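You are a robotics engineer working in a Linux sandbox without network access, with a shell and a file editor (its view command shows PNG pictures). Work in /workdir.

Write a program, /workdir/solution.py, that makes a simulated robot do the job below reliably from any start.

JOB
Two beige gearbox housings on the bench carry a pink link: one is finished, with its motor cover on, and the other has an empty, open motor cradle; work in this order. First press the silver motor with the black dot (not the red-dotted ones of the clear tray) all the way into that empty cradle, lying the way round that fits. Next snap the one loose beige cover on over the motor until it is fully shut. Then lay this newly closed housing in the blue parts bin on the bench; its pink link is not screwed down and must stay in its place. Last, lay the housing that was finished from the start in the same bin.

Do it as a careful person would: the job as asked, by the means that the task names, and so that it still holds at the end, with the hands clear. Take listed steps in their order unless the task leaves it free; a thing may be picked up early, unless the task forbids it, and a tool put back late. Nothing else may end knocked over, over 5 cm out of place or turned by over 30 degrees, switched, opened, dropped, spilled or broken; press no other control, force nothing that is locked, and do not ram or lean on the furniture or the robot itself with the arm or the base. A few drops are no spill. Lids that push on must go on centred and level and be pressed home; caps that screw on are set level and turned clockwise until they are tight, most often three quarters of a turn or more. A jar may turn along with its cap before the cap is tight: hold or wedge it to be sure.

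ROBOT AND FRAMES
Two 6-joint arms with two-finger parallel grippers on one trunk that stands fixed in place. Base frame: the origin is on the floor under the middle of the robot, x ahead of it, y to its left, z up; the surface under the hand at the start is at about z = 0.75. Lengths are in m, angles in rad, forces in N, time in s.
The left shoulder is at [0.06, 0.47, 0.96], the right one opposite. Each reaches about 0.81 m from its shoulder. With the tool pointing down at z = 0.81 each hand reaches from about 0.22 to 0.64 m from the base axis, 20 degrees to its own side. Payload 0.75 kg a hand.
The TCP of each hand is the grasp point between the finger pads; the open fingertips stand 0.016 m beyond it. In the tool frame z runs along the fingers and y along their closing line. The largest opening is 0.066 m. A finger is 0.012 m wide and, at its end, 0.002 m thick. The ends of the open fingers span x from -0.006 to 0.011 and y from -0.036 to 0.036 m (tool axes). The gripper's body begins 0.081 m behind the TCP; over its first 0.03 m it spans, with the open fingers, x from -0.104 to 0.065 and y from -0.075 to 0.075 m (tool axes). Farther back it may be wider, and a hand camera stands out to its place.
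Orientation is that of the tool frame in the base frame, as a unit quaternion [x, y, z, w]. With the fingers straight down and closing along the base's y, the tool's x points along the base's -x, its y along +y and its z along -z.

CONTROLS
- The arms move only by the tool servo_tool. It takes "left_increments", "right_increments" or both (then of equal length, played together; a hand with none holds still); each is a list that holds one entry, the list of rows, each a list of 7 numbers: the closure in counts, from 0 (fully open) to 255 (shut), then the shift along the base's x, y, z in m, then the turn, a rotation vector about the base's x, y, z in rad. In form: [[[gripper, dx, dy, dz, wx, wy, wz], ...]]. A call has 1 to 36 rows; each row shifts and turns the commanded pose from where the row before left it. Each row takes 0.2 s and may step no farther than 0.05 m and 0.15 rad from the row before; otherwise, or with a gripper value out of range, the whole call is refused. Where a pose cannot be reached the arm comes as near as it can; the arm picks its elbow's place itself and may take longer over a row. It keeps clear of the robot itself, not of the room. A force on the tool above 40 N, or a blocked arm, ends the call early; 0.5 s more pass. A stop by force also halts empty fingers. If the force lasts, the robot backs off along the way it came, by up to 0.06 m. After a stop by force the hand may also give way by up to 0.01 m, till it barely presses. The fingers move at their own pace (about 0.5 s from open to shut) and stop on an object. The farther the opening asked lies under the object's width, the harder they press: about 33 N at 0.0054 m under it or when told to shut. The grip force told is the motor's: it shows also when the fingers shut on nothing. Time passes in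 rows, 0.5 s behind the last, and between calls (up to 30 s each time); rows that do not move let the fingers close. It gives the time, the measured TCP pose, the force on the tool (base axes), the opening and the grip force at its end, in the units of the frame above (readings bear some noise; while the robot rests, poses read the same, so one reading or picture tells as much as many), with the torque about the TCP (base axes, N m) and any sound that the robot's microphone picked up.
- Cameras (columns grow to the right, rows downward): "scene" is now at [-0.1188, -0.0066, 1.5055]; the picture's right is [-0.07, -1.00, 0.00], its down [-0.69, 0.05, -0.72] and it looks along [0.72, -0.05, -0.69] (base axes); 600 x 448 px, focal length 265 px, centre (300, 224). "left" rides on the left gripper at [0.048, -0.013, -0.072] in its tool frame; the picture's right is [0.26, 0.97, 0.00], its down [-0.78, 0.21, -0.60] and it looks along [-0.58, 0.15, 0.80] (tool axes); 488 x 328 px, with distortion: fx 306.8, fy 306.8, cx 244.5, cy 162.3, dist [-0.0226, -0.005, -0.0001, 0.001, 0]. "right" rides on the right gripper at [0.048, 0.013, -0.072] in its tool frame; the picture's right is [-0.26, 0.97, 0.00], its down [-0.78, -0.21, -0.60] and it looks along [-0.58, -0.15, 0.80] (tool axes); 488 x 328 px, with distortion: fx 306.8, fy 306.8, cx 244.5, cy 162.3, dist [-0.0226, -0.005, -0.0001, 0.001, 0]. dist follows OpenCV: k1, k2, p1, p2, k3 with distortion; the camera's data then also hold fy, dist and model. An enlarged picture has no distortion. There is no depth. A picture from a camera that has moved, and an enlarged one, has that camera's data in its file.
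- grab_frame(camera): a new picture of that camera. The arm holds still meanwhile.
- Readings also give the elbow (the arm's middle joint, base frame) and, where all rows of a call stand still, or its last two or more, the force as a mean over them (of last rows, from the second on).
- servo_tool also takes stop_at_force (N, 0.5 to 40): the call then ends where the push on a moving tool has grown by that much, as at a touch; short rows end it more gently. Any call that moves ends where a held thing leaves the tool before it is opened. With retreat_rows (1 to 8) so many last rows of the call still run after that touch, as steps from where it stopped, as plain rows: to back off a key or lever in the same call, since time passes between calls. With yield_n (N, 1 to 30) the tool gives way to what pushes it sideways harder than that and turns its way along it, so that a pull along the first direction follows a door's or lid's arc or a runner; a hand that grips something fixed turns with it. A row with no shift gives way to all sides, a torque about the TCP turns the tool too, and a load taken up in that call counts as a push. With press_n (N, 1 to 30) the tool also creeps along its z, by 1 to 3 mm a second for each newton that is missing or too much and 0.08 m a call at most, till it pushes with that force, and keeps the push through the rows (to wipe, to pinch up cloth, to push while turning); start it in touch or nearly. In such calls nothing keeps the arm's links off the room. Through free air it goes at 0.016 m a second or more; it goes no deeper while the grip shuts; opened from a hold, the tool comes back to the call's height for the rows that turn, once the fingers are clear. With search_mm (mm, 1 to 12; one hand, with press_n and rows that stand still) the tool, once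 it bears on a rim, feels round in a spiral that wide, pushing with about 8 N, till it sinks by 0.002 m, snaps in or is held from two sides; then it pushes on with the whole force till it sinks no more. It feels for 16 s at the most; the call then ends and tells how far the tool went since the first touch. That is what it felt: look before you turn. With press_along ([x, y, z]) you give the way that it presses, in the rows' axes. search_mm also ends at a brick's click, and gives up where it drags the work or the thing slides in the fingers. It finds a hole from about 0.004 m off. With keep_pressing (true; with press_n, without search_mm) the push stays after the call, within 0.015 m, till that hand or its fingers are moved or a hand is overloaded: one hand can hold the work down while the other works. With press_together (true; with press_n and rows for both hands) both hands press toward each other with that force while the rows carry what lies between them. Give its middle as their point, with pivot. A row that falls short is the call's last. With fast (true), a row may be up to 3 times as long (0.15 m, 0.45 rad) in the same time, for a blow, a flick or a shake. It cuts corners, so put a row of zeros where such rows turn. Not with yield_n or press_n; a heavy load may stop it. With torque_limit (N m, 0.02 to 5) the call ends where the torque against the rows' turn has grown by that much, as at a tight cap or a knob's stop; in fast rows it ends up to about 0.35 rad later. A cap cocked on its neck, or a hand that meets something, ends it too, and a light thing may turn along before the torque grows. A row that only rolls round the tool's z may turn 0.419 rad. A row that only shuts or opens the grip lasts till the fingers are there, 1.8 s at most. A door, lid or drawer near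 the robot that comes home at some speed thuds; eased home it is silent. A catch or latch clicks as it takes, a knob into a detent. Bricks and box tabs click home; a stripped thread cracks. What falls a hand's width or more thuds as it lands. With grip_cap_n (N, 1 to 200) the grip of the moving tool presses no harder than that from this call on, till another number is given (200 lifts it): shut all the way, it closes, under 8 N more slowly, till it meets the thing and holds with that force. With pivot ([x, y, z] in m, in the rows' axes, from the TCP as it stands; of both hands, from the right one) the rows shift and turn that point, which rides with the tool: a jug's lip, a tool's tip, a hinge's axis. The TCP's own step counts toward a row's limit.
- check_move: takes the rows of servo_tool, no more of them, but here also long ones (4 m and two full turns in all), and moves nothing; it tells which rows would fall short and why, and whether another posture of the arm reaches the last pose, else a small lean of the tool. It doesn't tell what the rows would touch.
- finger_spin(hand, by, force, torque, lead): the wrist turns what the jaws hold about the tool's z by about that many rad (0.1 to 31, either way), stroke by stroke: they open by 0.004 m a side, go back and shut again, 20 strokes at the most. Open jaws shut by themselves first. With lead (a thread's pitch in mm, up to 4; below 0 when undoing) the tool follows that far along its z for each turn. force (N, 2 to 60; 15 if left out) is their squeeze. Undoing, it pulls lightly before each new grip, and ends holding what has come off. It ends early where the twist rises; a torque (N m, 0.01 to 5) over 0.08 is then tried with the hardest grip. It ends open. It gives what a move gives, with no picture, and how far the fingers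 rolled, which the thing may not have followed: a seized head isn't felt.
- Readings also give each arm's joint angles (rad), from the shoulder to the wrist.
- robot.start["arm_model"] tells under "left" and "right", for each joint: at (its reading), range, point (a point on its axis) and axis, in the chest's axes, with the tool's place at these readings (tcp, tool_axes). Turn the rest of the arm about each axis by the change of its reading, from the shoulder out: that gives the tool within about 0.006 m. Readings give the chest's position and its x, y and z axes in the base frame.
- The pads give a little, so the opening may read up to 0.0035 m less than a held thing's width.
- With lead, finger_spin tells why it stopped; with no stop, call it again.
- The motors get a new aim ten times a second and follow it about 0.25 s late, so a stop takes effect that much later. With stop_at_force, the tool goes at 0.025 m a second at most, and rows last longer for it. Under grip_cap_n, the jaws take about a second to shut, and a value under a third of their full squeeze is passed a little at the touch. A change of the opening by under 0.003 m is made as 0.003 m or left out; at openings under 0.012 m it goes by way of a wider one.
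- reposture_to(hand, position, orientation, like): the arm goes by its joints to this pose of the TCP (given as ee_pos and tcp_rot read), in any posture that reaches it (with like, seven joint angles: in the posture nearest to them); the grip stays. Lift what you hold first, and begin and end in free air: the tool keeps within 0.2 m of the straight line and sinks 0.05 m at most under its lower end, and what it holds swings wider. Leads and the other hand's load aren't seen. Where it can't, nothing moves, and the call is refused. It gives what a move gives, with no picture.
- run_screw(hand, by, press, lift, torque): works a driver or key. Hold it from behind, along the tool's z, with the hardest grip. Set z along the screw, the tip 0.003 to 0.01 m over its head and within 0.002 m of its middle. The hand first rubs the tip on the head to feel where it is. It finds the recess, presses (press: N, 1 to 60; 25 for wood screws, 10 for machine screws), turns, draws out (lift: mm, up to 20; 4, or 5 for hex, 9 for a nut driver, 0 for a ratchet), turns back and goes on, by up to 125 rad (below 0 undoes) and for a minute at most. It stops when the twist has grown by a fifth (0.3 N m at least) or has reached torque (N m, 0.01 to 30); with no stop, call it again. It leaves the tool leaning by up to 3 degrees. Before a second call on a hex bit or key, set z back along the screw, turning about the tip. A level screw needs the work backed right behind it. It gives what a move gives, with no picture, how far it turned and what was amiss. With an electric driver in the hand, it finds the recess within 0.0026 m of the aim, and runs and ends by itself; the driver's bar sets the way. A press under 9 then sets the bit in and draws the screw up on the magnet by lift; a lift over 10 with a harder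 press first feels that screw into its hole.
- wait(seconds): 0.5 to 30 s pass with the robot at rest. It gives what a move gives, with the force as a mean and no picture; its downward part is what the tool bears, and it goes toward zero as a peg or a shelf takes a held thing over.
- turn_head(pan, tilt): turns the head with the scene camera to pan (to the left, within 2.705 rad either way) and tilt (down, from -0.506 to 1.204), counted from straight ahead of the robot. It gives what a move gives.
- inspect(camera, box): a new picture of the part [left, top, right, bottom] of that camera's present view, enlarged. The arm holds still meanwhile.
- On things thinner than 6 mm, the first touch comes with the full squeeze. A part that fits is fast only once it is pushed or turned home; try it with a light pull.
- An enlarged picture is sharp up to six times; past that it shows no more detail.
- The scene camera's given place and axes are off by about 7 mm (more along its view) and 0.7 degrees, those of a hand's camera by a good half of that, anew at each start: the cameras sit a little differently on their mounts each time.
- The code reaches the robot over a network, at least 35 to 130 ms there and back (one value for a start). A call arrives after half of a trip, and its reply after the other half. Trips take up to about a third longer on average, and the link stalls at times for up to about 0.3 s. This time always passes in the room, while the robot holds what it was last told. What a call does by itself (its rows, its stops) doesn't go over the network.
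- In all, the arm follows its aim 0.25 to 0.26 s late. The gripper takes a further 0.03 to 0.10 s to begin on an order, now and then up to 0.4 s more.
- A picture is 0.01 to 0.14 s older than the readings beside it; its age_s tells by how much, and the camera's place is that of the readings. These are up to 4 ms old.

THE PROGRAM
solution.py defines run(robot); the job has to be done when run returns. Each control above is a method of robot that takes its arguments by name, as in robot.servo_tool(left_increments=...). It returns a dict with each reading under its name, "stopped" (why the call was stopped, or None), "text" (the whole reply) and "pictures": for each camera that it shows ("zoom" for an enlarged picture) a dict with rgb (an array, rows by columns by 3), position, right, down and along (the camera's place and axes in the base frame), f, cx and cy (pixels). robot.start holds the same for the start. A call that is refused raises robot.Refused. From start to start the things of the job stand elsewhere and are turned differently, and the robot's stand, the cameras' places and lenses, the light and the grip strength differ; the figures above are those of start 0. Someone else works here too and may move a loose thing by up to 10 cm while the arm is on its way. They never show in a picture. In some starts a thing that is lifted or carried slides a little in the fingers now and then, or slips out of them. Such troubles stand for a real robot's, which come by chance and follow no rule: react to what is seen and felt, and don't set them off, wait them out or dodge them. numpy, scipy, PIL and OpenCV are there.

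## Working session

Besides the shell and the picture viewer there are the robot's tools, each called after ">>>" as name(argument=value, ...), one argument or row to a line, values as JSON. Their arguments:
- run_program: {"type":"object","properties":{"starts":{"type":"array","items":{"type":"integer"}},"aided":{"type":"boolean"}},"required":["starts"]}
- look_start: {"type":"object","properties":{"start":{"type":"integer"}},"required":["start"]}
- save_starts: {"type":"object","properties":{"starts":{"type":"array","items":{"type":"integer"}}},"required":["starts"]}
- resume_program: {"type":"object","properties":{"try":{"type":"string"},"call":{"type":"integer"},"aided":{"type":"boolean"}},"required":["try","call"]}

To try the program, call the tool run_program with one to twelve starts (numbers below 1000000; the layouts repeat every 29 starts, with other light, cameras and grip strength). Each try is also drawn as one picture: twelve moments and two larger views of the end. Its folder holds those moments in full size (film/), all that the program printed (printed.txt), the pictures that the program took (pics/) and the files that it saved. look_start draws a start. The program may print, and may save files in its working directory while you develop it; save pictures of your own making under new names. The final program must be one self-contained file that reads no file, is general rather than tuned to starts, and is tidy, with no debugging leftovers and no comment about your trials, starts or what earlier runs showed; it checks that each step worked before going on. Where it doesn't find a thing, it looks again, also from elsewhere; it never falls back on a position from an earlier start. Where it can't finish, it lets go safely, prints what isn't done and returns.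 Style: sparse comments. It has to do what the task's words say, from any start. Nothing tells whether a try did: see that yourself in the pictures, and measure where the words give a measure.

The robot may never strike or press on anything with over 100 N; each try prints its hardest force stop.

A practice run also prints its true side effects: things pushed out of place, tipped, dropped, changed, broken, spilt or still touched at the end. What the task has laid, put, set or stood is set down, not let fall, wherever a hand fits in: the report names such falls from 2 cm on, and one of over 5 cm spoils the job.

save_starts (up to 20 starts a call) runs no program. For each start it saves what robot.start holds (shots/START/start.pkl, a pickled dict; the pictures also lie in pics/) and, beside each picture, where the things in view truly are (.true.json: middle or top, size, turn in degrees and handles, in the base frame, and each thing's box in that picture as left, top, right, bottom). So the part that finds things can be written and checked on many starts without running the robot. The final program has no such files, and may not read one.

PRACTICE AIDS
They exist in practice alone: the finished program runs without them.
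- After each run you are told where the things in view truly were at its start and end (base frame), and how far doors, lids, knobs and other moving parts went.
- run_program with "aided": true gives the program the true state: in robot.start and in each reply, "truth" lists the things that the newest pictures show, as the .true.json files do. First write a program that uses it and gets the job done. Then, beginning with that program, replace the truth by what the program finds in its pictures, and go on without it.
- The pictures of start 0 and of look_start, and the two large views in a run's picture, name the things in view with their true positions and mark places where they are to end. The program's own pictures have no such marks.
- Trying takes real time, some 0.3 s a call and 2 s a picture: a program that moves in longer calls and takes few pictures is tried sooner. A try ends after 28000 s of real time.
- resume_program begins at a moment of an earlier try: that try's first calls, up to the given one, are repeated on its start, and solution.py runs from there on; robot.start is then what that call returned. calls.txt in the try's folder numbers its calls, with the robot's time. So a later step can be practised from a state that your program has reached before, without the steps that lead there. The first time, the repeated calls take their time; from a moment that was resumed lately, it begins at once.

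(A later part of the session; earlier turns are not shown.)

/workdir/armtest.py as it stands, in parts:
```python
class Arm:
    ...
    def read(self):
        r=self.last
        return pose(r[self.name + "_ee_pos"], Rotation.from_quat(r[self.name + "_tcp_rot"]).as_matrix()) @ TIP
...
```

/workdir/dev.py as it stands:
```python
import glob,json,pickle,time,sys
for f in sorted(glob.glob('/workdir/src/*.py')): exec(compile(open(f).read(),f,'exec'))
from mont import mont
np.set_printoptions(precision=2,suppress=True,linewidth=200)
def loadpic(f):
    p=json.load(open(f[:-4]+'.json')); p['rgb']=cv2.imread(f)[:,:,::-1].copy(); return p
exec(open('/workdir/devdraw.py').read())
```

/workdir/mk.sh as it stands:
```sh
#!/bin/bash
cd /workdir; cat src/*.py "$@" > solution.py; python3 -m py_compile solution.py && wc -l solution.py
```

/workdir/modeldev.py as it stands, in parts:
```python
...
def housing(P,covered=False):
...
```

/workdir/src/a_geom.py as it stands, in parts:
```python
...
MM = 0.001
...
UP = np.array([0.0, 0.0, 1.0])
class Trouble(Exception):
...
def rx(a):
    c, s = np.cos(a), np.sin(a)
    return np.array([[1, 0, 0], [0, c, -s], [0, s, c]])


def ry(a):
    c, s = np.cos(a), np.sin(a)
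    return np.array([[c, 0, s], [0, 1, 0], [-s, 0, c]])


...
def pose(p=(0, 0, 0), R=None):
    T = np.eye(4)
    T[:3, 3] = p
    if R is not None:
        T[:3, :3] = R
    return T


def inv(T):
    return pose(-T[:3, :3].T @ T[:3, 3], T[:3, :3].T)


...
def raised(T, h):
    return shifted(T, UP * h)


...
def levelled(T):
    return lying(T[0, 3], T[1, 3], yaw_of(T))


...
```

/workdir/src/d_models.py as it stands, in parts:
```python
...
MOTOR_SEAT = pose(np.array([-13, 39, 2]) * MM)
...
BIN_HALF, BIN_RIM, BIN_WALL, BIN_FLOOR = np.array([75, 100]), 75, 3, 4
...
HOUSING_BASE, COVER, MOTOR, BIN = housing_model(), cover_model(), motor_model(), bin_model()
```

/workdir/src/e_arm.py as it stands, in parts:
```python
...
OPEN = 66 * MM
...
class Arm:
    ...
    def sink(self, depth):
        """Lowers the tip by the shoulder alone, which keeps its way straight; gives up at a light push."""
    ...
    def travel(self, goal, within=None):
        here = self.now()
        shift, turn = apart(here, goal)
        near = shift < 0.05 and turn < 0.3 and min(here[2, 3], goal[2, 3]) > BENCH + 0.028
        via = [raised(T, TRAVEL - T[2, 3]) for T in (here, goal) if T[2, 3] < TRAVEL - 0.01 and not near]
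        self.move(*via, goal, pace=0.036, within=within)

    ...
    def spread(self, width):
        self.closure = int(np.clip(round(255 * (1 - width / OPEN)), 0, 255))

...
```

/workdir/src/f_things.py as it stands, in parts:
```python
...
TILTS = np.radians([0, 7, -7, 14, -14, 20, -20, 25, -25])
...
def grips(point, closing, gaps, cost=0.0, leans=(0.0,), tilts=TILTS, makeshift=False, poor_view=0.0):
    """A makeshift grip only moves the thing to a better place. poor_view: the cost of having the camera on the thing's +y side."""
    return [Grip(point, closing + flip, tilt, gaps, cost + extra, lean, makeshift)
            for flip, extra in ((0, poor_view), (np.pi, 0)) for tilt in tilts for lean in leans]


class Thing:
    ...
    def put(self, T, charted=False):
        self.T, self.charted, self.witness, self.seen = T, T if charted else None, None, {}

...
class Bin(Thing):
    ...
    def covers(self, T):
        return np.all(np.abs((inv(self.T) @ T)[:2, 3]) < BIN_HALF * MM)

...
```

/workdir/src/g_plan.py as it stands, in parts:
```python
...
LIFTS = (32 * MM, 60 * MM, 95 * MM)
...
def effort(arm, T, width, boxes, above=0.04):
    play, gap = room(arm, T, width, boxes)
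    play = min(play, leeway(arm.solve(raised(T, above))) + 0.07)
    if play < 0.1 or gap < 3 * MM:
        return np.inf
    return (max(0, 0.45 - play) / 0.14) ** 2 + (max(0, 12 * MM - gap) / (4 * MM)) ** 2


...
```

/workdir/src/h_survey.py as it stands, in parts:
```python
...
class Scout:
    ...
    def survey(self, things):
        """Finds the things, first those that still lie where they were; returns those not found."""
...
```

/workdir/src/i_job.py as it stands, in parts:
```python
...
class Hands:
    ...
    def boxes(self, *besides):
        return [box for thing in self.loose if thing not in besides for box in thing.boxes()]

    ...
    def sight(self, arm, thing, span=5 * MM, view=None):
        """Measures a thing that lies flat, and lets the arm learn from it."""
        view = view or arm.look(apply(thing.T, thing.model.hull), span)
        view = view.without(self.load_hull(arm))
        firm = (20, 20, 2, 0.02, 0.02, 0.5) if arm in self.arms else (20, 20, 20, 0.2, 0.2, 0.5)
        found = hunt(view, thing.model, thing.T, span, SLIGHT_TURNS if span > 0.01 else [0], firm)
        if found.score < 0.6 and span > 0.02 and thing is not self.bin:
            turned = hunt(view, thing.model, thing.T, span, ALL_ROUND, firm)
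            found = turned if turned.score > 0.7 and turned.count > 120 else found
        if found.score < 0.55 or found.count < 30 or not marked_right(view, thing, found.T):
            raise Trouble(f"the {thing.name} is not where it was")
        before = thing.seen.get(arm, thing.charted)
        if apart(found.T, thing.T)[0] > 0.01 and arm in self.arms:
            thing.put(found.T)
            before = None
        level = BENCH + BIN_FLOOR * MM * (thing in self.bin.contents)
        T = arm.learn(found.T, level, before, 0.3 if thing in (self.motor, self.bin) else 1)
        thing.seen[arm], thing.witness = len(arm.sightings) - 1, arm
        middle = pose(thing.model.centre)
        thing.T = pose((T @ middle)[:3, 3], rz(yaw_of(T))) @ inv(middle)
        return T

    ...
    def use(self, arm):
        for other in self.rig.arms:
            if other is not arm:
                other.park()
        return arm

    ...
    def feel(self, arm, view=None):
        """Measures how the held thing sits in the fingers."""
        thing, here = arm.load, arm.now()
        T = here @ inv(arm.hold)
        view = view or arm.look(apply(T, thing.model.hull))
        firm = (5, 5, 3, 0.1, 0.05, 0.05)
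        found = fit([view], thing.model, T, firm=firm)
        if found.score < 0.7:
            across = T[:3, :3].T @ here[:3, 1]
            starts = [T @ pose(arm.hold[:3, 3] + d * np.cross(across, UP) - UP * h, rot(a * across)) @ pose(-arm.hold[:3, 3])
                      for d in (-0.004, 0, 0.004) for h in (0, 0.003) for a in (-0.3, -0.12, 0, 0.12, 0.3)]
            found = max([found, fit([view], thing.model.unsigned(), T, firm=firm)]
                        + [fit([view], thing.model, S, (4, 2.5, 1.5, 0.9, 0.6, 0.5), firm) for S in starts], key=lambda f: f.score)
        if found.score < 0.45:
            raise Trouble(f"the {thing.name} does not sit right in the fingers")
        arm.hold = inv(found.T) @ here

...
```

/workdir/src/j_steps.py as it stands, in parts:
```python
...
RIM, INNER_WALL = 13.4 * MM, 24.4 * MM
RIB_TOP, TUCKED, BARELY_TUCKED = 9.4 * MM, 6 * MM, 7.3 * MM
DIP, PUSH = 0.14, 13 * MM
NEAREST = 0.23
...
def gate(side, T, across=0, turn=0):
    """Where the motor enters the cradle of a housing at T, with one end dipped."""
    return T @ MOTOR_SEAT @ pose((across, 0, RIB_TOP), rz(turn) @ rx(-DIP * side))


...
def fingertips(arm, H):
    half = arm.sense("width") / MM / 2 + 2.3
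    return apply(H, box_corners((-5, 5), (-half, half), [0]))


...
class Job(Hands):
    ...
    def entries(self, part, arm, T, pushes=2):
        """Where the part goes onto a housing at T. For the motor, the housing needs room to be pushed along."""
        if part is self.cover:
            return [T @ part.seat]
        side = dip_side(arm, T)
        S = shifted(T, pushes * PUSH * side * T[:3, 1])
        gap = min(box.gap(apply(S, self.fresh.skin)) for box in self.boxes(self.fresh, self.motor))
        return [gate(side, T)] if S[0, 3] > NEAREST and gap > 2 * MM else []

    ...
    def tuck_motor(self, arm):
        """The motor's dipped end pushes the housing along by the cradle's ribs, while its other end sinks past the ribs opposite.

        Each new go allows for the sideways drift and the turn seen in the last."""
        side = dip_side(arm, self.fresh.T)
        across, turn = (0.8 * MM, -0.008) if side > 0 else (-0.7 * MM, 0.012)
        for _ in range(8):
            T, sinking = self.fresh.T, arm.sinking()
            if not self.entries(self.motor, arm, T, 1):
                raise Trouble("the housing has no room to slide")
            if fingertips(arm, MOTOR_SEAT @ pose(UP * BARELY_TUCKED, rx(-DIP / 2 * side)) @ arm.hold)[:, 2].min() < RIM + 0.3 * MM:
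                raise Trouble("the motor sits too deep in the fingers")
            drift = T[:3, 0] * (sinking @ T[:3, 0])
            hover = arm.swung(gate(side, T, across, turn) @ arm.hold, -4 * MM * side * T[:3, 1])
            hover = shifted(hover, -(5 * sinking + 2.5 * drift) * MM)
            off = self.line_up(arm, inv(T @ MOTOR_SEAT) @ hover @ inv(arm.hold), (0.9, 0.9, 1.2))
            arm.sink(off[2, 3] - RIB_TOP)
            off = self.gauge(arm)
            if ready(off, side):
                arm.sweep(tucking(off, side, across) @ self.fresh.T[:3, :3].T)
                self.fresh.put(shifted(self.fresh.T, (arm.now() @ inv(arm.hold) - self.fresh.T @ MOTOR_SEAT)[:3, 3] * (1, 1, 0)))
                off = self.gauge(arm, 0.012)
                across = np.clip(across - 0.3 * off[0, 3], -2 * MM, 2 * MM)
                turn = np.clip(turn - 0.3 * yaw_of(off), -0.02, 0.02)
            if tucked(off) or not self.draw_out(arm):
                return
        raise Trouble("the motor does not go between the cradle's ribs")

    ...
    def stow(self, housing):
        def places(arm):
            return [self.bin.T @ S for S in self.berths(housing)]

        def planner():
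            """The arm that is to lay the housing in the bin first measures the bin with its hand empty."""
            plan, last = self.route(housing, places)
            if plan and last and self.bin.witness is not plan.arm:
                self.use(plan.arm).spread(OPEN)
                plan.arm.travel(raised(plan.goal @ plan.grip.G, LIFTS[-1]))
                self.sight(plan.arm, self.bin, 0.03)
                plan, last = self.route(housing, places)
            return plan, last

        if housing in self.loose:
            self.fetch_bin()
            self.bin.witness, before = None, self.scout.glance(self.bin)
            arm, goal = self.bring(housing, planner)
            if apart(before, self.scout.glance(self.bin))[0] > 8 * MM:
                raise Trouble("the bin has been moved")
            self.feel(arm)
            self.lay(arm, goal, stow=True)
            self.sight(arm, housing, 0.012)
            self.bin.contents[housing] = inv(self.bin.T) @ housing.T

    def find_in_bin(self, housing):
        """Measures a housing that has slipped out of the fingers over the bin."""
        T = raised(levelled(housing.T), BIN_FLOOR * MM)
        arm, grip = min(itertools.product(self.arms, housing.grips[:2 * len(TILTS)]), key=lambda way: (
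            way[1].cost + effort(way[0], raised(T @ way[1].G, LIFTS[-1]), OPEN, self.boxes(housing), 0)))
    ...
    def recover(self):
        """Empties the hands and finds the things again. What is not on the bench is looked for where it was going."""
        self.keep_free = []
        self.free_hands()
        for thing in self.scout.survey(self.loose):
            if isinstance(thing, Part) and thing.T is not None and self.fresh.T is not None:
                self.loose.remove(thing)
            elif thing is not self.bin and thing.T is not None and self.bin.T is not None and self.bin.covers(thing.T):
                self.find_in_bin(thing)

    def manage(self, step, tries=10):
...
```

```bash
cd /workdir && ls runs | tail -8; python3 sm.py 76 77 80 2>&1 | cut -c1-1500; grep -h "gauge\|line_up" runs/*_start77/log.txt | cut -c1-150 | tail -30
```

```text
037_start74
037_start75
038_start74
038_start75
038_start76
038_start77
038_start78
038_start80
== 76 567 s: 102:T-mot g(1.1 0.6 5.5 y-0.5) tips(10.3 22.9 763.9) rel(0.0228 766.0) ex-m(2.8 1.7 5.3 p13.8 0.97/217) out rel(0.0228 759.2) Lr 201:T-mot g(0.6 0.3 7.9 y-0.9) out g(1.4 0.5 7.5 y-1.2) out g(1.4 0.5 6.4 y-1.) tips(13.9 23.6 764.3) rel(0.0228 764.9) ex-m(-0. 0. 0.9 p0.3 0.96/206) <snap> ex-m(-0. 0.2 -0.5 p0.4 0.96/235) 309:T-cov Ll 347:T-cov ex-c(0.2 -0.4 -1. p-1.1 0.96/54) <snap> ex-c(0.2 0. -1. p-1.1 0.93/54) 411:T-blu slide 436:T-hou Lr 499:T-fin Ll 551:T-blu slide
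== 77 647 s: 93:T-mot Lr 125:T-mot g(-1.7 0.6 7.6 y-0.3) out g(1.6 0.5 7.8 y-1.8) out 
  190 sight TROUBLE FRESH is not where it was v41 MOTOR 0.83/210 HOUSING_OPEN 0.32/173 out rel(0.0226 756.6) Lr 238:T-hou Lr 277:T-mot g(-1.9 0.3 6.8 y-0.5) tips(15.4 26.1 766.3) rel(0.0226 766.5) ex-m(0.1 0.4 0.6 p0.3 0.93/307) <snap> ex-m(0.1 -0.1 -1.1 p-0.3 0.92/323) 356:T-cov Ll 405:T-cov ex-c(0.2 -0.4 -0.3 p1. 0.99/68) <snap> ex-c(-0.1 0.1 -0.6 p0.7 1.00/88) 466:T-hou Lr 503:T-blu slide 534:T-hou Lr 590:T-fin Ll 631:T-blu slide
== 80 618 s: 93:T-mot rel(0.0227 758.7) Ll 132:T-mot g(-1.3 -0. 7.9 y1.) out g(-0.5 -0.4 6.2 y0.4) tips(13.6 25.4 764.1) rel(0.0227 764.0) ex-m(-0.1 0.2 0.6 p0.1 0.95/227) <snap> ex-m(0.1 0.2 -0.7 p0. 0.95/249) 225:T-cov Ll 264:T-cov 
  288 sight TROUBLE FRESH is not where it was v49 COVER 0.83/273 HOUSING_OPEN 0.84/22 out Lr 332:T-cov 
  335 sight TROUBLE FRESH is not where it was v60 COVER 0.73/278 HOUSING_OPEN 1.00/28 Lr 376:T-cov ex-c(-0. -0.9 -0.7 p0. 1.00/55) <snap> ex-c(-0. -0.1 -0.7 p-0.1 0.97/67) 441:T-blu slide 467:T-hou Lr 514:T-fin Ll 559:T-fin Ll 606:T-blu slide
 129.5 gauge [ 0.9 -1.  63.1] [-8.4 -1.2 -0.3] H(274.7 -122.6 750.6 | 99.2 t0.0) v26 MOTOR 0.80/210 HOUSING_OPEN 0.94/203 
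 129.5 gauge [ 0.9 -1.2 63. ] [-8.7 -1.2 -0.1] H(274.7 -122.6 750.5 | 99.2 t0.0) v27 MOTOR 0.80/212 HOUSING_OPEN 0.95/210 
 136.1 gauge [ 2.7 -6.3 15.2] [-8.5  1.1 -0.2] H(274.2 -122.8 750.0 | 99.2 t0.0) v28 MOTOR 0.81/208 HOUSING_OPEN 0.76/215 
 136.1 line_up wanted [ 2.8 -5.3 14.5] [-9.1  0.  -0.5] 
 142.6 gauge [ 1.4 -4.3  9.4] [-7.9  1.8 -0.3] H(274.3 -123.1 750.0 | 99.1 t0.0) v29 MOTOR 0.82/210 HOUSING_OPEN 0.74/206 
 148.2 gauge [-1.7  0.6  7.6] [-3.6  3.  -0.3] H(263.3 -127.2 749.7 | 98.9 t0.0) v30 MOTOR 0.78/210 HOUSING_OPEN 0.69/175 
 150.0 gauge [-2.1  0.  15.8] [-3.9  3.3 -0.4] H(262.6 -127.9 750.0 | 98.9 t0.0) v32 MOTOR 0.81/211 HOUSING_OPEN 0.69/200 
 158.3 gauge [ 4.1 -5.1 14.8] [-8.9 -0.2 -0.7] H(262.6 -127.2 750.1 | 99.1 t0.0) v33 MOTOR 0.83/208 HOUSING_OPEN 0.62/218 
 158.3 line_up wanted [ 4.1 -5.7 14.5] [-9.1  0.  -0.4] 
 163.9 gauge [ 1.4 -4.3  9.1] [-8.5  1.3 -0.8] H(262.7 -127.2 750.3 | 99.2 t0.0) v34 MOTOR 0.81/206 HOUSING_OPEN 0.68/202 
 169.6 gauge [1.6 0.5 7.8] [-3.5  1.4 -1.8] H(252.5 -130.4 749.9 | 100.0 t0.0) v35 MOTOR 0.84/205 HOUSING_OPEN 0.70/169 
 171.4 gauge [ 2.1  0.6 15.9] [-3.2  1.5 -2.2] H(252.5 -130.7 749.8 | 100.3 t0.0) v37 MOTOR 0.85/211 HOUSING_OPEN 0.64/179 
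 176.7 gauge [ 2.4 -6.3 14.7] [-9.3  0.2  0.2] H(252.3 -130.6 750.0 | 100.4 t0.0) v38 MOTOR 0.86/205 HOUSING_OPEN 0.63/217 
 179.8 gauge [ 3.3 -5.5 14.6] [-8.8  0.3  0. ] H(252.6 -130.8 750.1 | 100.4 t0.0) v39 MOTOR 0.88/210 HOUSING_OPEN 0.61/217 
 179.8 line_up wanted [ 3.7 -5.8 14.6] [-9.1 -0.   0.2] 
 185.4 gauge [ 0.3 -3.6  9.1] [-8.5  1.   0.2] H(252.5 -130.6 750.0 | 100.4 t0.0) v40 MOTOR 0.84/205 HOUSING_OPEN 0.56/202 
 190.9 gauge TROUBLE the housing with the loose link is not where it was v41 MOTOR 0.83/210 HOUSING_OPEN 0.32/173
 282.6 gauge [ 0.5 -0.2 61.6] [-8.6 -1.   0.6] H(291.2 -98.1 750.5 | 89.6 t0.0) v54 MOTOR 0.78/210 HOUSING_OPEN 0.93/210 
 282.6 gauge [ 0.5 -0.1 61.7] [-8.5 -1.3  0.7] H(291.2 -98.1 750.4 | 89.6 t0.0) v55 MOTOR 0.76/217 HOUSING_OPEN 0.92/209 
 288.2 gauge [ 3.3 -5.1 14.4] [-8.5  1.1 -0.5] H(290.9 -98.2 750.2 | 89.5 t0.0) v56 MOTOR 0.79/212 HOUSING_OPEN 0.76/213 
 288.2 line_up wanted [ 2.9 -5.  14.5] [-9.1  0.  -0.5] 
 294.7 gauge [ 2.1 -4.5  9.9] [-8.4  1.6 -0.3] H(290.5 -98.3 750.0 | 89.5 t0.0) v57 MOTOR 0.79/218 HOUSING_OPEN 0.74/202 
 300.4 gauge [-1.9  0.3  6.8] [-4.1  3.  -0.5] H(280.0 -100.3 750.0 | 89.5 t0.0) v58 MOTOR 0.75/219 HOUSING_OPEN 0.78/182 
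 408.0 gauge [ 2.1 -3.5 24.5] [ 1.   0.1 -0.3] H(278.7 -101.8 750.1 | 89.4 t0.0) v66 COVER 0.79/270 HOUSING_OPEN 0.98/66 
 408.0 gauge [ 2.  -3.7 24.7] [ 0.8  0.2 -0.4] H(278.8 -101.8 750.1 | 89.3 t0.0) v67 COVER 0.80/271 HOUSING_OPEN 0.94/66 
 414.7 gauge [ 0.1 -0.2  7.2] [0.1 0.1 0.3] H(278.5 -101.9 750.1 | 89.2 t0.0) v68 COVER 0.80/270 HOUSING_OPEN 0.98/62 
 414.7 line_up wanted [ 0.  -0.4  7. ] [0. 0. 0.] 
```

```bash
cd /workdir && for f in runs/03[2-8]*/log.txt; do grep -A1 -h " lay .* 754.0 " $f | grep "sight" | sed -E 's/.* (HOUSING_[A-Z]+ [0-9.]+\/[0-9]+).*/\1/' | tr '\n' ' '; echo $f; done | cut -c1-150; grep -h "TROUBLE" runs/03[2-8]*/log.txt | sed -E 's/^ *[0-9.]+ //; s/ v[0-9]+.*//' | sort | uniq -c | sort -rn | head -40
```

```text
runs/032_start14/log.txt
runs/032_start3/log.txt
runs/032_start37/log.txt
runs/032_start5/log.txt
HOUSING_SHUT 0.95/211 HOUSING_SHUT 0.91/313 runs/033_start60/log.txt
HOUSING_SHUT 0.94/209 HOUSING_SHUT 0.89/170 runs/033_start62/log.txt
HOUSING_SHUT 0.93/300 HOUSING_SHUT 0.87/165 runs/033_start64/log.txt
runs/033_start66/log.txt
runs/034_start14/log.txt
runs/034_start3/log.txt
runs/034_start5/log.txt
runs/034_start66/log.txt
HOUSING_SHUT 0.87/116 HOUSING_SHUT 0.92/191 runs/035_start58/log.txt
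HOUSING_SHUT 0.98/341 HOUSING_SHUT 0.97/355 runs/035_start59/log.txt
HOUSING_SHUT 0.94/345 HOUSING_SHUT 0.90/192 runs/035_start67/log.txt
HOUSING_SHUT 0.96/341 runs/035_start68/log.txt
runs/035_start69/log.txt
runs/035_start70/log.txt
runs/036_start69/log.txt
runs/036_start70/log.txt
HOUSING_SHUT 0.95/221 HOUSING_SHUT 0.97/344 runs/037_start69/log.txt
HOUSING_SHUT 0.95/362 HOUSING_SHUT 0.96/376 runs/037_start70/log.txt
HOUSING_SHUT 0.98/339 HOUSING_SHUT 0.91/243 runs/037_start71/log.txt
HOUSING_SHUT 0.97/214 HOUSING_SHUT 0.90/166 runs/037_start73/log.txt
runs/037_start74/log.txt
runs/037_start75/log.txt
HOUSING_SHUT 0.93/354 HOUSING_SHUT 0.94/328 runs/038_start74/log.txt
HOUSING_SHUT 0.95/353 HOUSING_SHUT 0.90/225 runs/038_start75/log.txt
HOUSING_SHUT 0.98/332 HOUSING_SHUT 0.93/304 runs/038_start76/log.txt
runs/038_start77/log.txt
HOUSING_SHUT 0.97/349 HOUSING_SHUT 0.87/174 runs/038_start78/log.txt
HOUSING_SHUT 0.95/326 HOUSING_SHUT 0.94/246 runs/038_start80/log.txt
     39 sight TROUBLE the housing with the loose link is not where it was
     26 seat_motor TROUBLE the housing with the loose link is not where it was
     26 gauge TROUBLE the housing with the loose link is not where it was
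     16 line_up TROUBLE the housing with the loose link is not where it was
      9 true_up TROUBLE the finished housing is not where it was
      9 sight TROUBLE the finished housing is not where it was
      9 line_up TROUBLE the right hand does not get to its place
      9 examine TROUBLE the housing with the loose link is not where it was
      8 take TROUBLE the motor is not where it was
      8 sight TROUBLE the motor is not where it was
      8 seat_motor TROUBLE the motor is not on the housing
      8 examine TROUBLE the motor is not on the housing
      7 seat_motor TROUBLE the motor is not where it was
      6 stow_fresh TROUBLE the right arm stopped: stopped in row 2 (right hand): the force on the tool passed its limit at 40 N (the readings are from after the stop); the commanded pose is now the measured one
      4 true_up TROUBLE the housing with the loose link is not where it was
      2 snap_cover TROUBLE the housing with the loose link is not where it was
      2 lay TROUBLE the right arm stopped: stopped in row 2 (right hand): the force on the tool passed its limit at 40 N (the readings are from after the stop); the commanded pose is now the measured one
      1 stow_finished TROUBLE the left arm stopped: stopped in row 6 (left hand): the held thing left the tool; the commanded pose is now the measured one
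      1 seat_motor TROUBLE the right arm stopped: stopped in row 10 (right hand): the held thing left the tool; the commanded pose is now the measured one
      1 seat_motor TROUBLE the motor sits too deep in the fingers
```

```bash
cd /workdir && rm -rf src_bak5 && cp -r src src_bak5 && python3 - <<'E'
import re
def sub(f,a,b):
    s=open(f).read(); assert s.count(a)==1,(f,a,s.count(a)); open(f,'w').write(s.replace(a,b))
j='src/j_steps.py'; i='src/i_job.py'
sub(j,'''        return [gate(side, T)] if S[0, 3] > NEAREST and gap > 2 * MM else []''',
'''        in_view = S[0, 3] > NEAREST and (S @ MOTOR_SEAT)[0, 3] > NEAREST - 0.01
        return [gate(side, T)] if in_view and gap > 2 * MM else []''')
sub(j,'''            if fingertips(arm, MOTOR_SEAT @ pose(UP * BARELY_TUCKED, rx(-DIP / 2 * side)) @ arm.hold)[:, 2].min() < RIM + 0.3 * MM:
                raise Trouble("the motor sits too deep in the fingers")
            drift''','''            drift''')
sub(j,'''            arm.sink(off[2, 3] - RIB_TOP)
''','''            if fingertips(arm, MOTOR_SEAT @ pose(UP * BARELY_TUCKED, rx(-DIP / 2 * side)) @ arm.hold)[:, 2].min() < RIM + 0.3 * MM:
                raise Trouble("the motor sits too deep in the fingers")
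            arm.sink(off[2, 3] - RIB_TOP)
''')
sub(i,'''found.count < 30 or''','''found.count < 20 or''')
sub(i,'''                      for d in (-0.004, 0, 0.004) for h in (0, 0.003) for a in (-0.3, -0.12, 0, 0.12, 0.3)]
''','''                      for d in (-0.004, 0, 0.004) for h in (0, 0.003) for a in (-0.3, -0.12, 0, 0.12, 0.3)]
            if thing is self.motor:
                starts += [T @ pose(MOTOR.centre, ry(roll)) @ pose(-MOTOR.centre) for roll in (-0.3, -0.15, 0.15, 0.3)]
''')
sub(j,'''            self.sight(arm, housing, 0.012)
            self.bin.contents[housing] = inv(self.bin.T) @ housing.T

    def find_in_bin(self, housing):
        """Measures a housing that has slipped out of the fingers over the bin."""''','''            self.sight(arm, housing, 0.012)
            self.bin.contents[housing] = inv(self.bin.T) @ housing.T
        elif housing.witness is None:
            self.find_in_bin(housing)

    def find_in_bin(self, housing):
        """Measures a housing that has not yet been seen lying in the bin."""''')
E
grep -n "find_in_bin" -A14 src/j_steps.py | sed -n 1,40p
```

```text
366:            self.find_in_bin(housing)
367-
368:    def find_in_bin(self, housing):
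369-        """Measures a housing that has not yet been seen lying in the bin."""
370-        T = raised(levelled(housing.T), BIN_FLOOR * MM)
371-        arm, grip = min(itertools.product(self.arms, housing.grips[:2 * len(TILTS)]), key=lambda way: (
372-            way[1].cost + effort(way[0], raised(T @ way[1].G, LIFTS[-1]), OPEN, self.boxes(housing), 0)))
373-        self.use(arm).spread(OPEN)
374-        arm.travel(raised(T @ grip.G, LIFTS[-1]))
375-        self.loose.remove(housing)
376-        self.bin.contents[housing] = inv(self.bin.T) @ T
377-        housing.put(T)
378-        self.sight(arm, housing, 0.04)
379-        self.bin.contents[housing] = inv(self.bin.T) @ housing.T
380-
381-    def stow_fresh(self):
382-        if self.fresh in self.loose:
--
419:                self.find_in_bin(thing)
420-
421-    def manage(self, step, tries=10):
422-        for attempt in range(tries):
423-            try:
424-                if attempt:
425-                    self.recover()
426-                step()
427-                return True
428-            except Trouble as trouble:
429-                print(trouble)
430-        return False
431-
432-    def give_up(self):
433-        if not self.manage(self.free_hands, 2):
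```

```bash
cd /workdir && python3 - <<'E'
import re
def sub(f,a,b):
    s=open(f).read(); assert s.count(a)==1,(f,a,s.count(a)); open(f,'w').write(s.replace(a,b))
j='src/j_steps.py'; i='src/i_job.py'
sub(j,'''            self.sight(arm, housing, 0.012)
            self.bin.contents[housing] = inv(self.bin.T) @ housing.T
        elif housing.witness is None:
            self.find_in_bin(housing)

    def find_in_bin(self, housing):
        """Measures a housing that has not yet been seen lying in the bin."""
        T = raised(levelled(housing.T), BIN_FLOOR * MM)
        arm, grip = min(itertools.product(self.arms, housing.grips[:2 * len(TILTS)]), key=lambda way: (
            way[1].cost + effort(way[0], raised(T @ way[1].G, LIFTS[-1]), OPEN, self.boxes(housing), 0)))
        self.use(arm).spread(OPEN)
        arm.travel(raised(T @ grip.G, LIFTS[-1]))
        self.loose.remove(housing)
        self.bin.contents[housing] = inv(self.bin.T) @ T
        housing.put(T)
        self.sight(arm, housing, 0.04)
        self.bin.contents[housing] = inv(self.bin.T) @ housing.T
''','''            self.sight(arm, housing, 0.012)
        else:
            self.find_in_bin(housing)
        self.bin.contents[housing] = inv(self.bin.T) @ housing.T

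    def find_in_bin(self, housing):
        T = self.bin.T @ self.bin.contents[housing]
        arm, grip = min(itertools.product(self.arms, housing.grips[:2 * len(TILTS)]), key=lambda way: (
            way[1].cost + effort(way[0], raised(T @ way[1].G, LIFTS[-1]), OPEN, self.boxes(), 0)))
        self.use(arm).spread(OPEN)
        arm.travel(raised(T @ grip.G, LIFTS[-1]))
        housing.put(T)
        self.sight(arm, housing, 0.04)
''')
sub(j,'''        for thing in self.scout.survey(self.loose):
            if isinstance(thing, Part) and thing.T is not None and self.fresh.T is not None:
                self.loose.remove(thing)
            elif thing is not self.bin and thing.T is not None and self.bin.T is not None and self.bin.covers(thing.T):
                self.find_in_bin(thing)
''','''        for housing in [housing for housing in self.bin.contents if housing.witness is None]:
            del self.bin.contents[housing]
            self.loose.append(housing)
        missing = self.scout.survey(self.loose)
        for thing in [thing for thing in self.loose if thing is not self.bin and thing.T is not None]:
            if isinstance(thing, Part):
                if thing in missing and self.fresh.T is not None:
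                    self.loose.remove(thing)
            elif self.bin.T is not None and self.bin.covers(thing.T):
                self.loose.remove(thing)
                self.bin.contents[thing] = inv(self.bin.T) @ raised(levelled(thing.T), BIN_FLOOR * MM)
                thing.witness = None
''')
E
cat > exp20.py <<'E'
_s20=Hands.sight; _n20=[0]
def _sight20(self,arm,thing,*a,**k):
    if thing in self.bin.contents and _n20[0]==0:
        _n20[0]=1; raise Trouble('injected')
    return _s20(self,arm,thing,*a,**k)
Hands.sight=_sight20
E
./mk.sh dbg.py exp20.py
```

```text
1964 solution.py
```

>>> run_program(
  starts=[81,82],
)

```text
start 81: the program ran to its end; ended at 1032 s after 642 calls; force stops 0; side effects: none; picture: runs/039_start81/film.png
truly, at the start (base frame, m): black-dotted motor middle [0.308, -0.014, 0.757], turned 116.0 degrees; motor cradle of the housing with a loose link top [0.228, -0.159, 0.752], turned 75.0 degrees; housing with a loose link middle [0.267, -0.153, 0.761], turned 75.0 degrees; pin bin top [0.52, -0.01, 0.754], turned 90.0 degrees; closed motor housing middle [0.236, 0.203, 0.761], turned 11.0 degrees; motor cover middle [0.37, 0.1, 0.756], turned 90.0 degrees; motor cover middle [0.226, 0.243, 0.767], turned 11.0 degrees; reject dish middle [0.49, -0.165, 0.762], turned 90.0 degrees; pin bin middle [0.52, -0.01, 0.787], turned 90.0 degrees; bare housing middle [0.511, 0.246, 0.761], turned 81.0 degrees; marker pen middle [0.56, -0.17, 0.759], turned 102.0 degrees; parts scale middle [0.545, -0.37, 0.759], turned 90.0 degrees
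truly, at the end (base frame, m): black-dotted motor middle [0.544, 0.029, 0.763], turned -1.0 degrees; motor cradle of the housing with a loose link top [0.544, 0.029, 0.756], turned -1.0 degrees; housing with a loose link middle [0.559, -0.007, 0.765], turned -1.0 degrees; pin bin top [0.52, -0.005, 0.754], turned 89.0 degrees; closed motor housing middle [0.487, -0.008, 0.765], turned 179.0 degrees; bare housing middle [0.509, 0.498, 0.761], turned 94.0 degrees; bare housing middle [0.514, 0.565, 0.761], turned 87.0 degrees; parts scale middle [0.545, -0.37, 0.759], turned 90.0 degrees; screw tray middle [0.565, 0.375, 0.758], turned 93.0 degrees; ink pad middle [0.525, -0.625, 0.758], turned 90.0 degrees; rubber stamp middle [0.6, -0.52, 0.789], turned -180.0 degrees; bare housing middle [0.511, 0.246, 0.761], turned 81.0 degrees; parts scale tare button middle [0.631, -0.315, 0.769], slid to -0.0 (shut 0.0, open 0.002); reject dish middle [0.49, -0.165, 0.762], turned 90.0 degrees; grease tin middle [0.68, 0.57, 0.76], turned 90.0 degrees; marker pen middle [0.56, -0.17, 0.759], turned 102.0 degrees
truly, parts that move: parts scale tare button slides from 0 (shut) to 2 (open) mm: -0 at the start, -0 to -0 on the way, -0 at the end; direction switch slides from 0 (shut) to 8 (open) mm: 0 at the start, 0 to 0 on the way, 0 at the end

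start 82: the program ran to its end; ended at 731 s after 470 calls; force stops 0; side effects: none; picture: runs/039_start82/film.png
truly, at the start (base frame, m): black-dotted motor middle [0.33, 0.086, 0.757], turned -75.0 degrees; motor cradle of the housing with a loose link top [0.345, -0.128, 0.752], turned 173.0 degrees; housing with a loose link middle [0.334, -0.091, 0.761], turned 173.0 degrees; pin bin top [0.52, 0.04, 0.754], turned 90.0 degrees; closed motor housing middle [0.301, 0.362, 0.761], turned -26.0 degrees; reject dish middle [0.49, -0.115, 0.762], turned 90.0 degrees; motor cover middle [0.37, 0.15, 0.756], turned 90.0 degrees; pin bin middle [0.52, 0.04, 0.787], turned 90.0 degrees; crank link middle [0.32, 0.37, 0.767], turned -26.0 degrees; washer-head screw middle [0.311, 0.374, 0.766], turned -26.0 degrees; motor cover middle [0.317, 0.4, 0.767], turned -26.0 degrees; marker pen middle [0.56, -0.12, 0.759], turned 102.0 degrees; toy motor middle [0.303, 0.401, 0.759], turned -26.0 degrees; bare housing middle [0.511, 0.296, 0.761], turned 81.0 degrees; toy motor middle [0.675, -0.069, 0.772], turned 92.0 degrees; toy motor middle [0.675, -0.094, 0.772], turned 91.0 degrees
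truly, at the end (base frame, m): motor cradle of the housing with a loose link top [0.497, 0.0, 0.756], turned 179.0 degrees; housing with a loose link middle [0.482, 0.036, 0.765], turned 179.0 degrees; pin bin top [0.518, 0.038, 0.754], turned 90.0 degrees; closed motor housing middle [0.555, 0.041, 0.765], turned -1.0 degrees; bare housing middle [0.509, 0.547, 0.761], turned 94.0 degrees; ink pad middle [0.525, -0.575, 0.758], turned 90.0 degrees; bare housing middle [0.514, 0.615, 0.761], turned 87.0 degrees; screw tray middle [0.565, 0.425, 0.758], turned 93.0 degrees; bare housing middle [0.511, 0.296, 0.761], turned 81.0 degrees; rubber stamp middle [0.6, -0.47, 0.789], turned -180.0 degrees; parts scale middle [0.545, -0.32, 0.759], turned 90.0 degrees; parts scale tare button middle [0.631, -0.265, 0.769], slid to -0.0 (shut 0.0, open 0.002); motor tester plug middle [0.7, -0.65, 0.802], turned 90.0 degrees; reject dish middle [0.49, -0.115, 0.762], turned 90.0 degrees
truly, parts that move: parts scale tare button slides from 0 (shut) to 2 (open) mm: -0 at the start, -0 to -0 on the way, -0 at the end
```

```bash
cd /workdir && python3 sm.py 81 82 | cut -c1-1500
```

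```text
== 81 1032 s: 87:T-hou Lr 124:T-mot g(0.7 0.4 6.9 y-1.) tips(14.8 24.1 765.3) rel(0.0228 765.4) ex-m(-0.1 0.1 0.9 p-0.2 0.96/221) <snap> ex-m(0. 0.2 -0.5 p0. 0.96/263) 185:T-cov 
  196 line_up TROUBLE the left hand does not get to its place v34 COVER 0.77/276 HOUSING_OPEN 0.95/99 
  198 recover TROUBLE there is no place to put the cover down v34 COVER 0.77/276 HOUSING_OPEN 0.95/99 
  202 recover TROUBLE there is no place to put the cover down v34 COVER 0.77/276 HOUSING_OPEN 0.95/99 
  206 recover TROUBLE there is no place to put the cover down v34 COVER 0.77/276 HOUSING_OPEN 0.95/99 
  210 recover TROUBLE there is no place to put the cover down v34 COVER 0.77/276 HOUSING_OPEN 0.95/99 
  216 recover TROUBLE the left arm stopped: stopped in row 5 (left hand): the held thing left the tool; the commande 248:T-cov ex-c(0.1 -0.4 -0.7 p0.1 0.97/72) <snap> ex-c(0.1 0. -0.7 p0.1 0.98/62) 346:T-fin 
  349 feel TROUBLE the finished housing does not sit right in the fingers v53 HOUSING_SHUT 0.08/148 tips 0.17/191 
  452 take TROUBLE the fingers missed the finished housing v77 HOUSING_SHUT 0.81/248 
  594 take TROUBLE the fingers missed the finished housing v114 HOUSING_SHUT 0.79/271 719:T-fin Ll 769:T-blu slide 793:T-hou 
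  796 stow_fresh TROUBLE the bin has been moved v161 BIN 0.78/337 Lr 848:T-hou Lr 
  867 stow_fresh TROUBLE injected v176 HOUSING_SHUT 0.82/176 969:T-fin Ll 1017:T-blu slide
== 82 730 s: 99:T-mot g(-0.9 0.1 6.2 y0.3) tips(14.3 25.5 765.2) rel(0.0226 765.2) ex-m(0.1 -0. 0.6 p-0. 0.92/228) <snap> ex-m(0. 0.1 -0.5 p-0. 0.94/256) 174:T-cov Ll 226:T-cov ex-c(0.2 -1.7 -0.7 p0.3 0.97/72) out Lr 295:T-cov 
  303 sight TROUBLE FRESH is not where it was v45 COVER 0.77/273 HOUSING_BASE 0.68/17 Lr 341:T-cov 
  348 sight TROUBLE FRESH is not where it was v53 COVER 0.78/273 HOUSING_BASE 0.76/19 Lr 383:T-cov ex-c(0.7 -0.5 -0.3 p-0.2 0.96/72) <snap> ex-c(-0.1 -0.1 -0.4 p0. 0.93/72) 470:T-hou Lr 511:T-blu slide 549:T-hou Lr 
  561 stow_fresh TROUBLE injected v90 HOUSING_SHUT 0.84/319 658:T-fin Ll 714:T-blu slide
```

View /workdir/v/a.png

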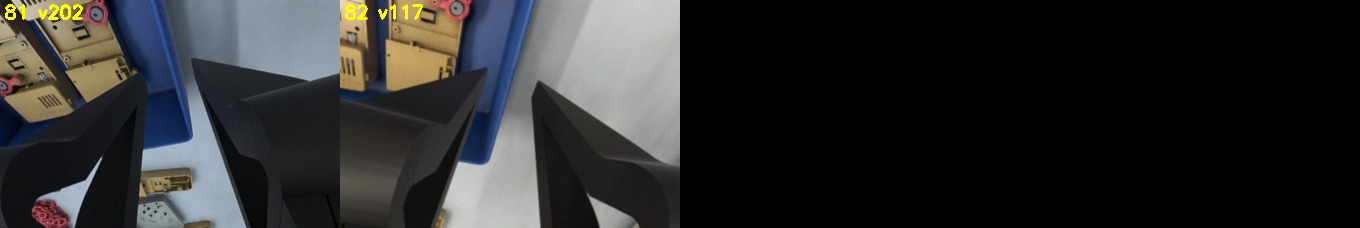

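```bash
cd /workdir && awk '$1>170 && $1<775' runs/039_start81/log.txt | grep -v "identify\|bear_on" | cut -c1-190 | sed 's/the housing with the loose link/FRESH/' | head -120
```

```text
 175.1 sight left cover (367.0 111.2 750.2 | 90.0 t0.1) v31 COVER 0.95/313 
 178.4 sight left cover (366.4 111.1 750.4 | 90.0 t0.3) v32 COVER 0.92/313 
 185.2 take cover width 0.0514 hold (-0.3 -7.8 7.1 | 89.8 t19.9) 
 189.1 feel [ 0.16 -0.88  5.97] [8.15 0.08 0.19] v33 COVER 0.84/279 tips 0.47/275 
 189.1 sight left housing  (297.2 -154.2 752.0 | 30.2 t0.1) v33 COVER 0.84/279 tips 0.47/275 HOUSING_OPEN 0.94/99 
 189.1 gauge [ 2.  -8.7 10.9] [-8.6 -1.2  0.2] H(297.2 -154.2 752.0 | 30.2 t0.0) v33 COVER 0.84/279 tips 0.47/275 HOUSING_OPEN 0.94/99 
 189.1 feel [ 0.18 -0.89  5.87] [8.27 0.42 0.21] v34 COVER 0.77/276 
 189.1 sight left housing  (297.6 -154.9 752.6 | 30.3 t0.2) v34 COVER 0.77/276 HOUSING_OPEN 0.95/99 
 189.1 gauge [ 2.2 -7.8  9.4] [-8.5 -1.7  0.1] H(297.6 -154.8 752.6 | 30.3 t0.0) v34 COVER 0.77/276 HOUSING_OPEN 0.95/99 
 196.8 line_up TROUBLE the left hand does not get to its place v34 COVER 0.77/276 HOUSING_OPEN 0.95/99
 196.8 snap_cover TROUBLE the left hand does not get to its place v34 COVER 0.77/276 HOUSING_OPEN 0.95/99
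 196.8 the left hand does not get to its place
 198.4 recover TROUBLE there is no place to put the cover down v34 COVER 0.77/276 HOUSING_OPEN 0.95/99
 198.4 there is no place to put the cover down
 202.8 recover TROUBLE there is no place to put the cover down v34 COVER 0.77/276 HOUSING_OPEN 0.95/99
 202.8 there is no place to put the cover down
 206.8 recover TROUBLE there is no place to put the cover down v34 COVER 0.77/276 HOUSING_OPEN 0.95/99
 206.8 there is no place to put the cover down
 210.6 recover TROUBLE there is no place to put the cover down v34 COVER 0.77/276 HOUSING_OPEN 0.95/99
 210.6 there is no place to put the cover down
 216.3 !! stopped in row 5 (left hand): the held thing left the tool; the commanded pose is now the measured one []
 216.3 recover TROUBLE the left arm stopped: stopped in row 5 (left hand): the held thing left the tool; the commanded pose is now the measured one v34 COVER 0.77/276 HOUSING_OPEN 0.95/99
 216.3 the left arm stopped: stopped in row 5 (left hand): the held thing left the tool; the commanded pose is now the measured one
 218.2 let_go 0.0588 z 789.7 
 227.3 recover DONE cpu 2.3
 227.3 route cover right cost 3.2 tilt 0 mk 0 w52 -> (276.6 -122.1 759.8 | 29.6 t0.0) last=True 
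 236.8 sight right cover (241.9 -19.3 749.5 | 32.4 t0.4) v40 COVER 0.96/343 
 240.3 sight right cover (241.8 -19.2 749.7 | 32.5 t0.7) v41 COVER 0.93/343 
 248.2 take cover width 0.0514 hold (0.6 -7.0 6.8 | -104.1 t0.1) 
 252.7 feel [0.08 0.05 3.12] [3.94 0.64 0.  ] v42 COVER 0.65/310 tips 0.51/309 
 252.7 sight right housing  (297.5 -157.9 749.8 | 30.5 t0.3) v42 COVER 0.65/310 tips 0.51/309 HOUSING_OPEN 0.94/179 
 252.7 gauge [ 1.6 -3.  21.7] [-4.2 -0.5 -0.6] H(297.5 -158.0 749.8 | 30.5 t0.0) v42 COVER 0.65/310 tips 0.51/309 HOUSING_OPEN 0.94/179 
 252.7 feel [ 0.1  -0.05  3.07] [ 4.15  0.44 -0.04] v43 COVER 0.66/312 tips 0.90/312 
 252.7 sight right housing  (297.5 -158.0 749.7 | 30.5 t0.2) v43 COVER 0.66/312 tips 0.90/312 HOUSING_OPEN 0.94/177 
 252.7 gauge [ 1.6 -3.  21.9] [-4.3 -0.4 -0.6] H(297.5 -158.0 749.7 | 30.5 t0.0) v43 COVER 0.66/312 tips 0.90/312 HOUSING_OPEN 0.94/177 
 261.3 feel [ 0.08 -0.02  2.82] [ 4.59  0.86 -0.07] v44 COVER 0.76/312 
 261.3 sight right housing  (297.6 -158.0 750.0 | 30.2 t0.4) v44 COVER 0.76/312 HOUSING_OPEN 0.93/222 
 261.3 gauge [ 0.  -0.6  6.8] [-0.7 -0.3  0.3] H(297.6 -158.1 750.0 | 30.2 t0.0) v44 COVER 0.76/312 HOUSING_OPEN 0.93/222 
 261.3 line_up wanted [ 0.  -0.4  7. ] [0. 0. 0.] 
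 262.4 let_go 0.0593 z 776.2 
 264.2 leave 0.0593 
 271.6 sight right housing  (296.8 -157.5 750.3 | 30.3 t0.0) v45 HOUSING_BASE 0.97/72 
 271.6 examine cover right [ 0.1 -0.4 -0.7] [ 0.1 -0.  -0. ] snapped=False v45 HOUSING_BASE 0.97/72 COVER 0.96/313 
 278.5 !! None ['heard: snap']
 286.9 sight right housing  (297.1 -158.0 750.0 | 30.3 t0.0) v46 HOUSING_BASE 0.98/62 
 286.9 examine cover right [ 0.1  0.  -0.7] [ 0.1 -0.1  0. ] snapped=True v46 HOUSING_BASE 0.98/62 COVER 0.96/313 
 286.9 snap_cover DONE cpu 2.1
 291.1 detour finished left cost 8.9 tilt 0 mk 0 w42 -> (290.0 200.0 750.0 | 60.0 t0.0) cpu 7.4
 291.1 detour finished left cost 8.9 tilt 0 mk 0 w42 -> (290.0 200.0 750.0 | 60.0 t0.0) cpu 7.8
 315.3 sight left finished (232.1 214.9 750.2 | 11.3 t0.5) v51 HOUSING_SHUT 0.82/390 
 318.8 sight left finished (231.4 215.0 749.7 | 11.3 t0.3) v52 HOUSING_SHUT 0.79/237 
 346.6 take finished width 0.043 hold (9.7 -39.2 12.8 | 39.0 t0.4) cpu 8.3
 349.8 feel TROUBLE the finished housing does not sit right in the fingers v53 HOUSING_SHUT 0.08/148 tips 0.17/191
 349.8 fetch_bin TROUBLE the finished housing does not sit right in the fingers v53 HOUSING_SHUT 0.08/148 tips 0.17/191
 349.8 stow_fresh TROUBLE the finished housing does not sit right in the fingers v53 HOUSING_SHUT 0.08/148 tips 0.17/191
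 349.8 the finished housing does not sit right in the fingers
 351.3 let_go 0.0479 z 793.1 
 386.4 recover DONE cpu 6.7
 394.5 detour finished left cost 8.9 tilt 0 mk 0 w42 -> (290.0 200.0 750.0 | 60.0 t0.0) cpu 8.2
 394.5 detour finished left cost 8.9 tilt 0 mk 0 w42 -> (290.0 200.0 750.0 | 60.0 t0.0) cpu 7.7
 419.2 sight left finished (234.1 213.9 749.8 | 10.8 t0.5) v76 HOUSING_SHUT 0.85/322 
 422.7 sight left finished (233.4 214.2 749.7 | 10.9 t0.3) v77 HOUSING_SHUT 0.81/248 
 452.6 let_go 0.0497 z 762.7 
 452.6 take TROUBLE the fingers missed the finished housing v77 HOUSING_SHUT 0.81/248
 452.6 fetch_bin TROUBLE the fingers missed the finished housing v77 HOUSING_SHUT 0.81/248
 452.6 stow_fresh TROUBLE the fingers missed the finished housing v77 HOUSING_SHUT 0.81/248
 452.6 the fingers missed the finished housing
 487.1 recover DONE cpu 7.0
 524.2 detour finished left cost 9.3 tilt 7 mk 0 w42 -> (290.0 200.0 750.0 | 60.0 t0.0) cpu 8.0
 524.2 detour finished left cost 9.3 tilt 7 mk 0 w42 -> (290.0 200.0 750.0 | 60.0 t0.0) cpu 8.0
 552.0 sight left finished (232.5 213.4 749.9 | 10.6 t0.1) v113 HOUSING_SHUT 0.84/346 
 555.5 sight left finished (232.4 213.5 749.8 | 10.5 t0.3) v114 HOUSING_SHUT 0.79/271 
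 594.0 let_go 0.0504 z 762.6 
 594.0 take TROUBLE the fingers missed the finished housing v114 HOUSING_SHUT 0.79/271
 594.0 fetch_bin TROUBLE the fingers missed the finished housing v114 HOUSING_SHUT 0.79/271
 594.0 stow_fresh TROUBLE the fingers missed the finished housing v114 HOUSING_SHUT 0.79/271
 594.0 the fingers missed the finished housing
 629.0 recover DONE cpu 6.3
 664.9 detour finished left cost 10.4 tilt 14 mk 0 w42 -> (290.0 200.0 750.0 | 60.0 t0.0) cpu 7.4
 664.9 detour finished left cost 10.4 tilt 14 mk 0 w42 -> (290.0 200.0 750.0 | 60.0 t0.0) cpu 7.4
 690.3 sight left finished (231.8 217.7 749.4 | 10.5 t0.1) v151 HOUSING_SHUT 0.82/349 
 693.8 sight left finished (231.4 218.4 749.5 | 10.4 t0.1) v152 HOUSING_SHUT 0.82/289 
 719.7 take finished width 0.0428 hold (10.3 -40.8 13.9 | 2.0 t14.5) cpu 7.9
 722.8 feel [-0.42 -0.19  3.15] [-1.4   1.35  1.1 ] v153 HOUSING_SHUT 0.80/188 
 730.1 let_go 0.0482 z 765.7 
 731.5 lay left (290.0 200.0 750.0 | 60.0 t0.0) 
 744.1 sight right blue bin (517.0 -1.4 750.0 | 90.0 t0.0) v154 BIN 1.00/55 
 750.5 sight right blue bin (516.6 -1.4 750.0 | 90.0 t0.0) v155 BIN 1.00/50 
 769.3 take blue bin width 0.0028 hold (-0.2 98.7 58.9 | 178.6 t14.0) 
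```

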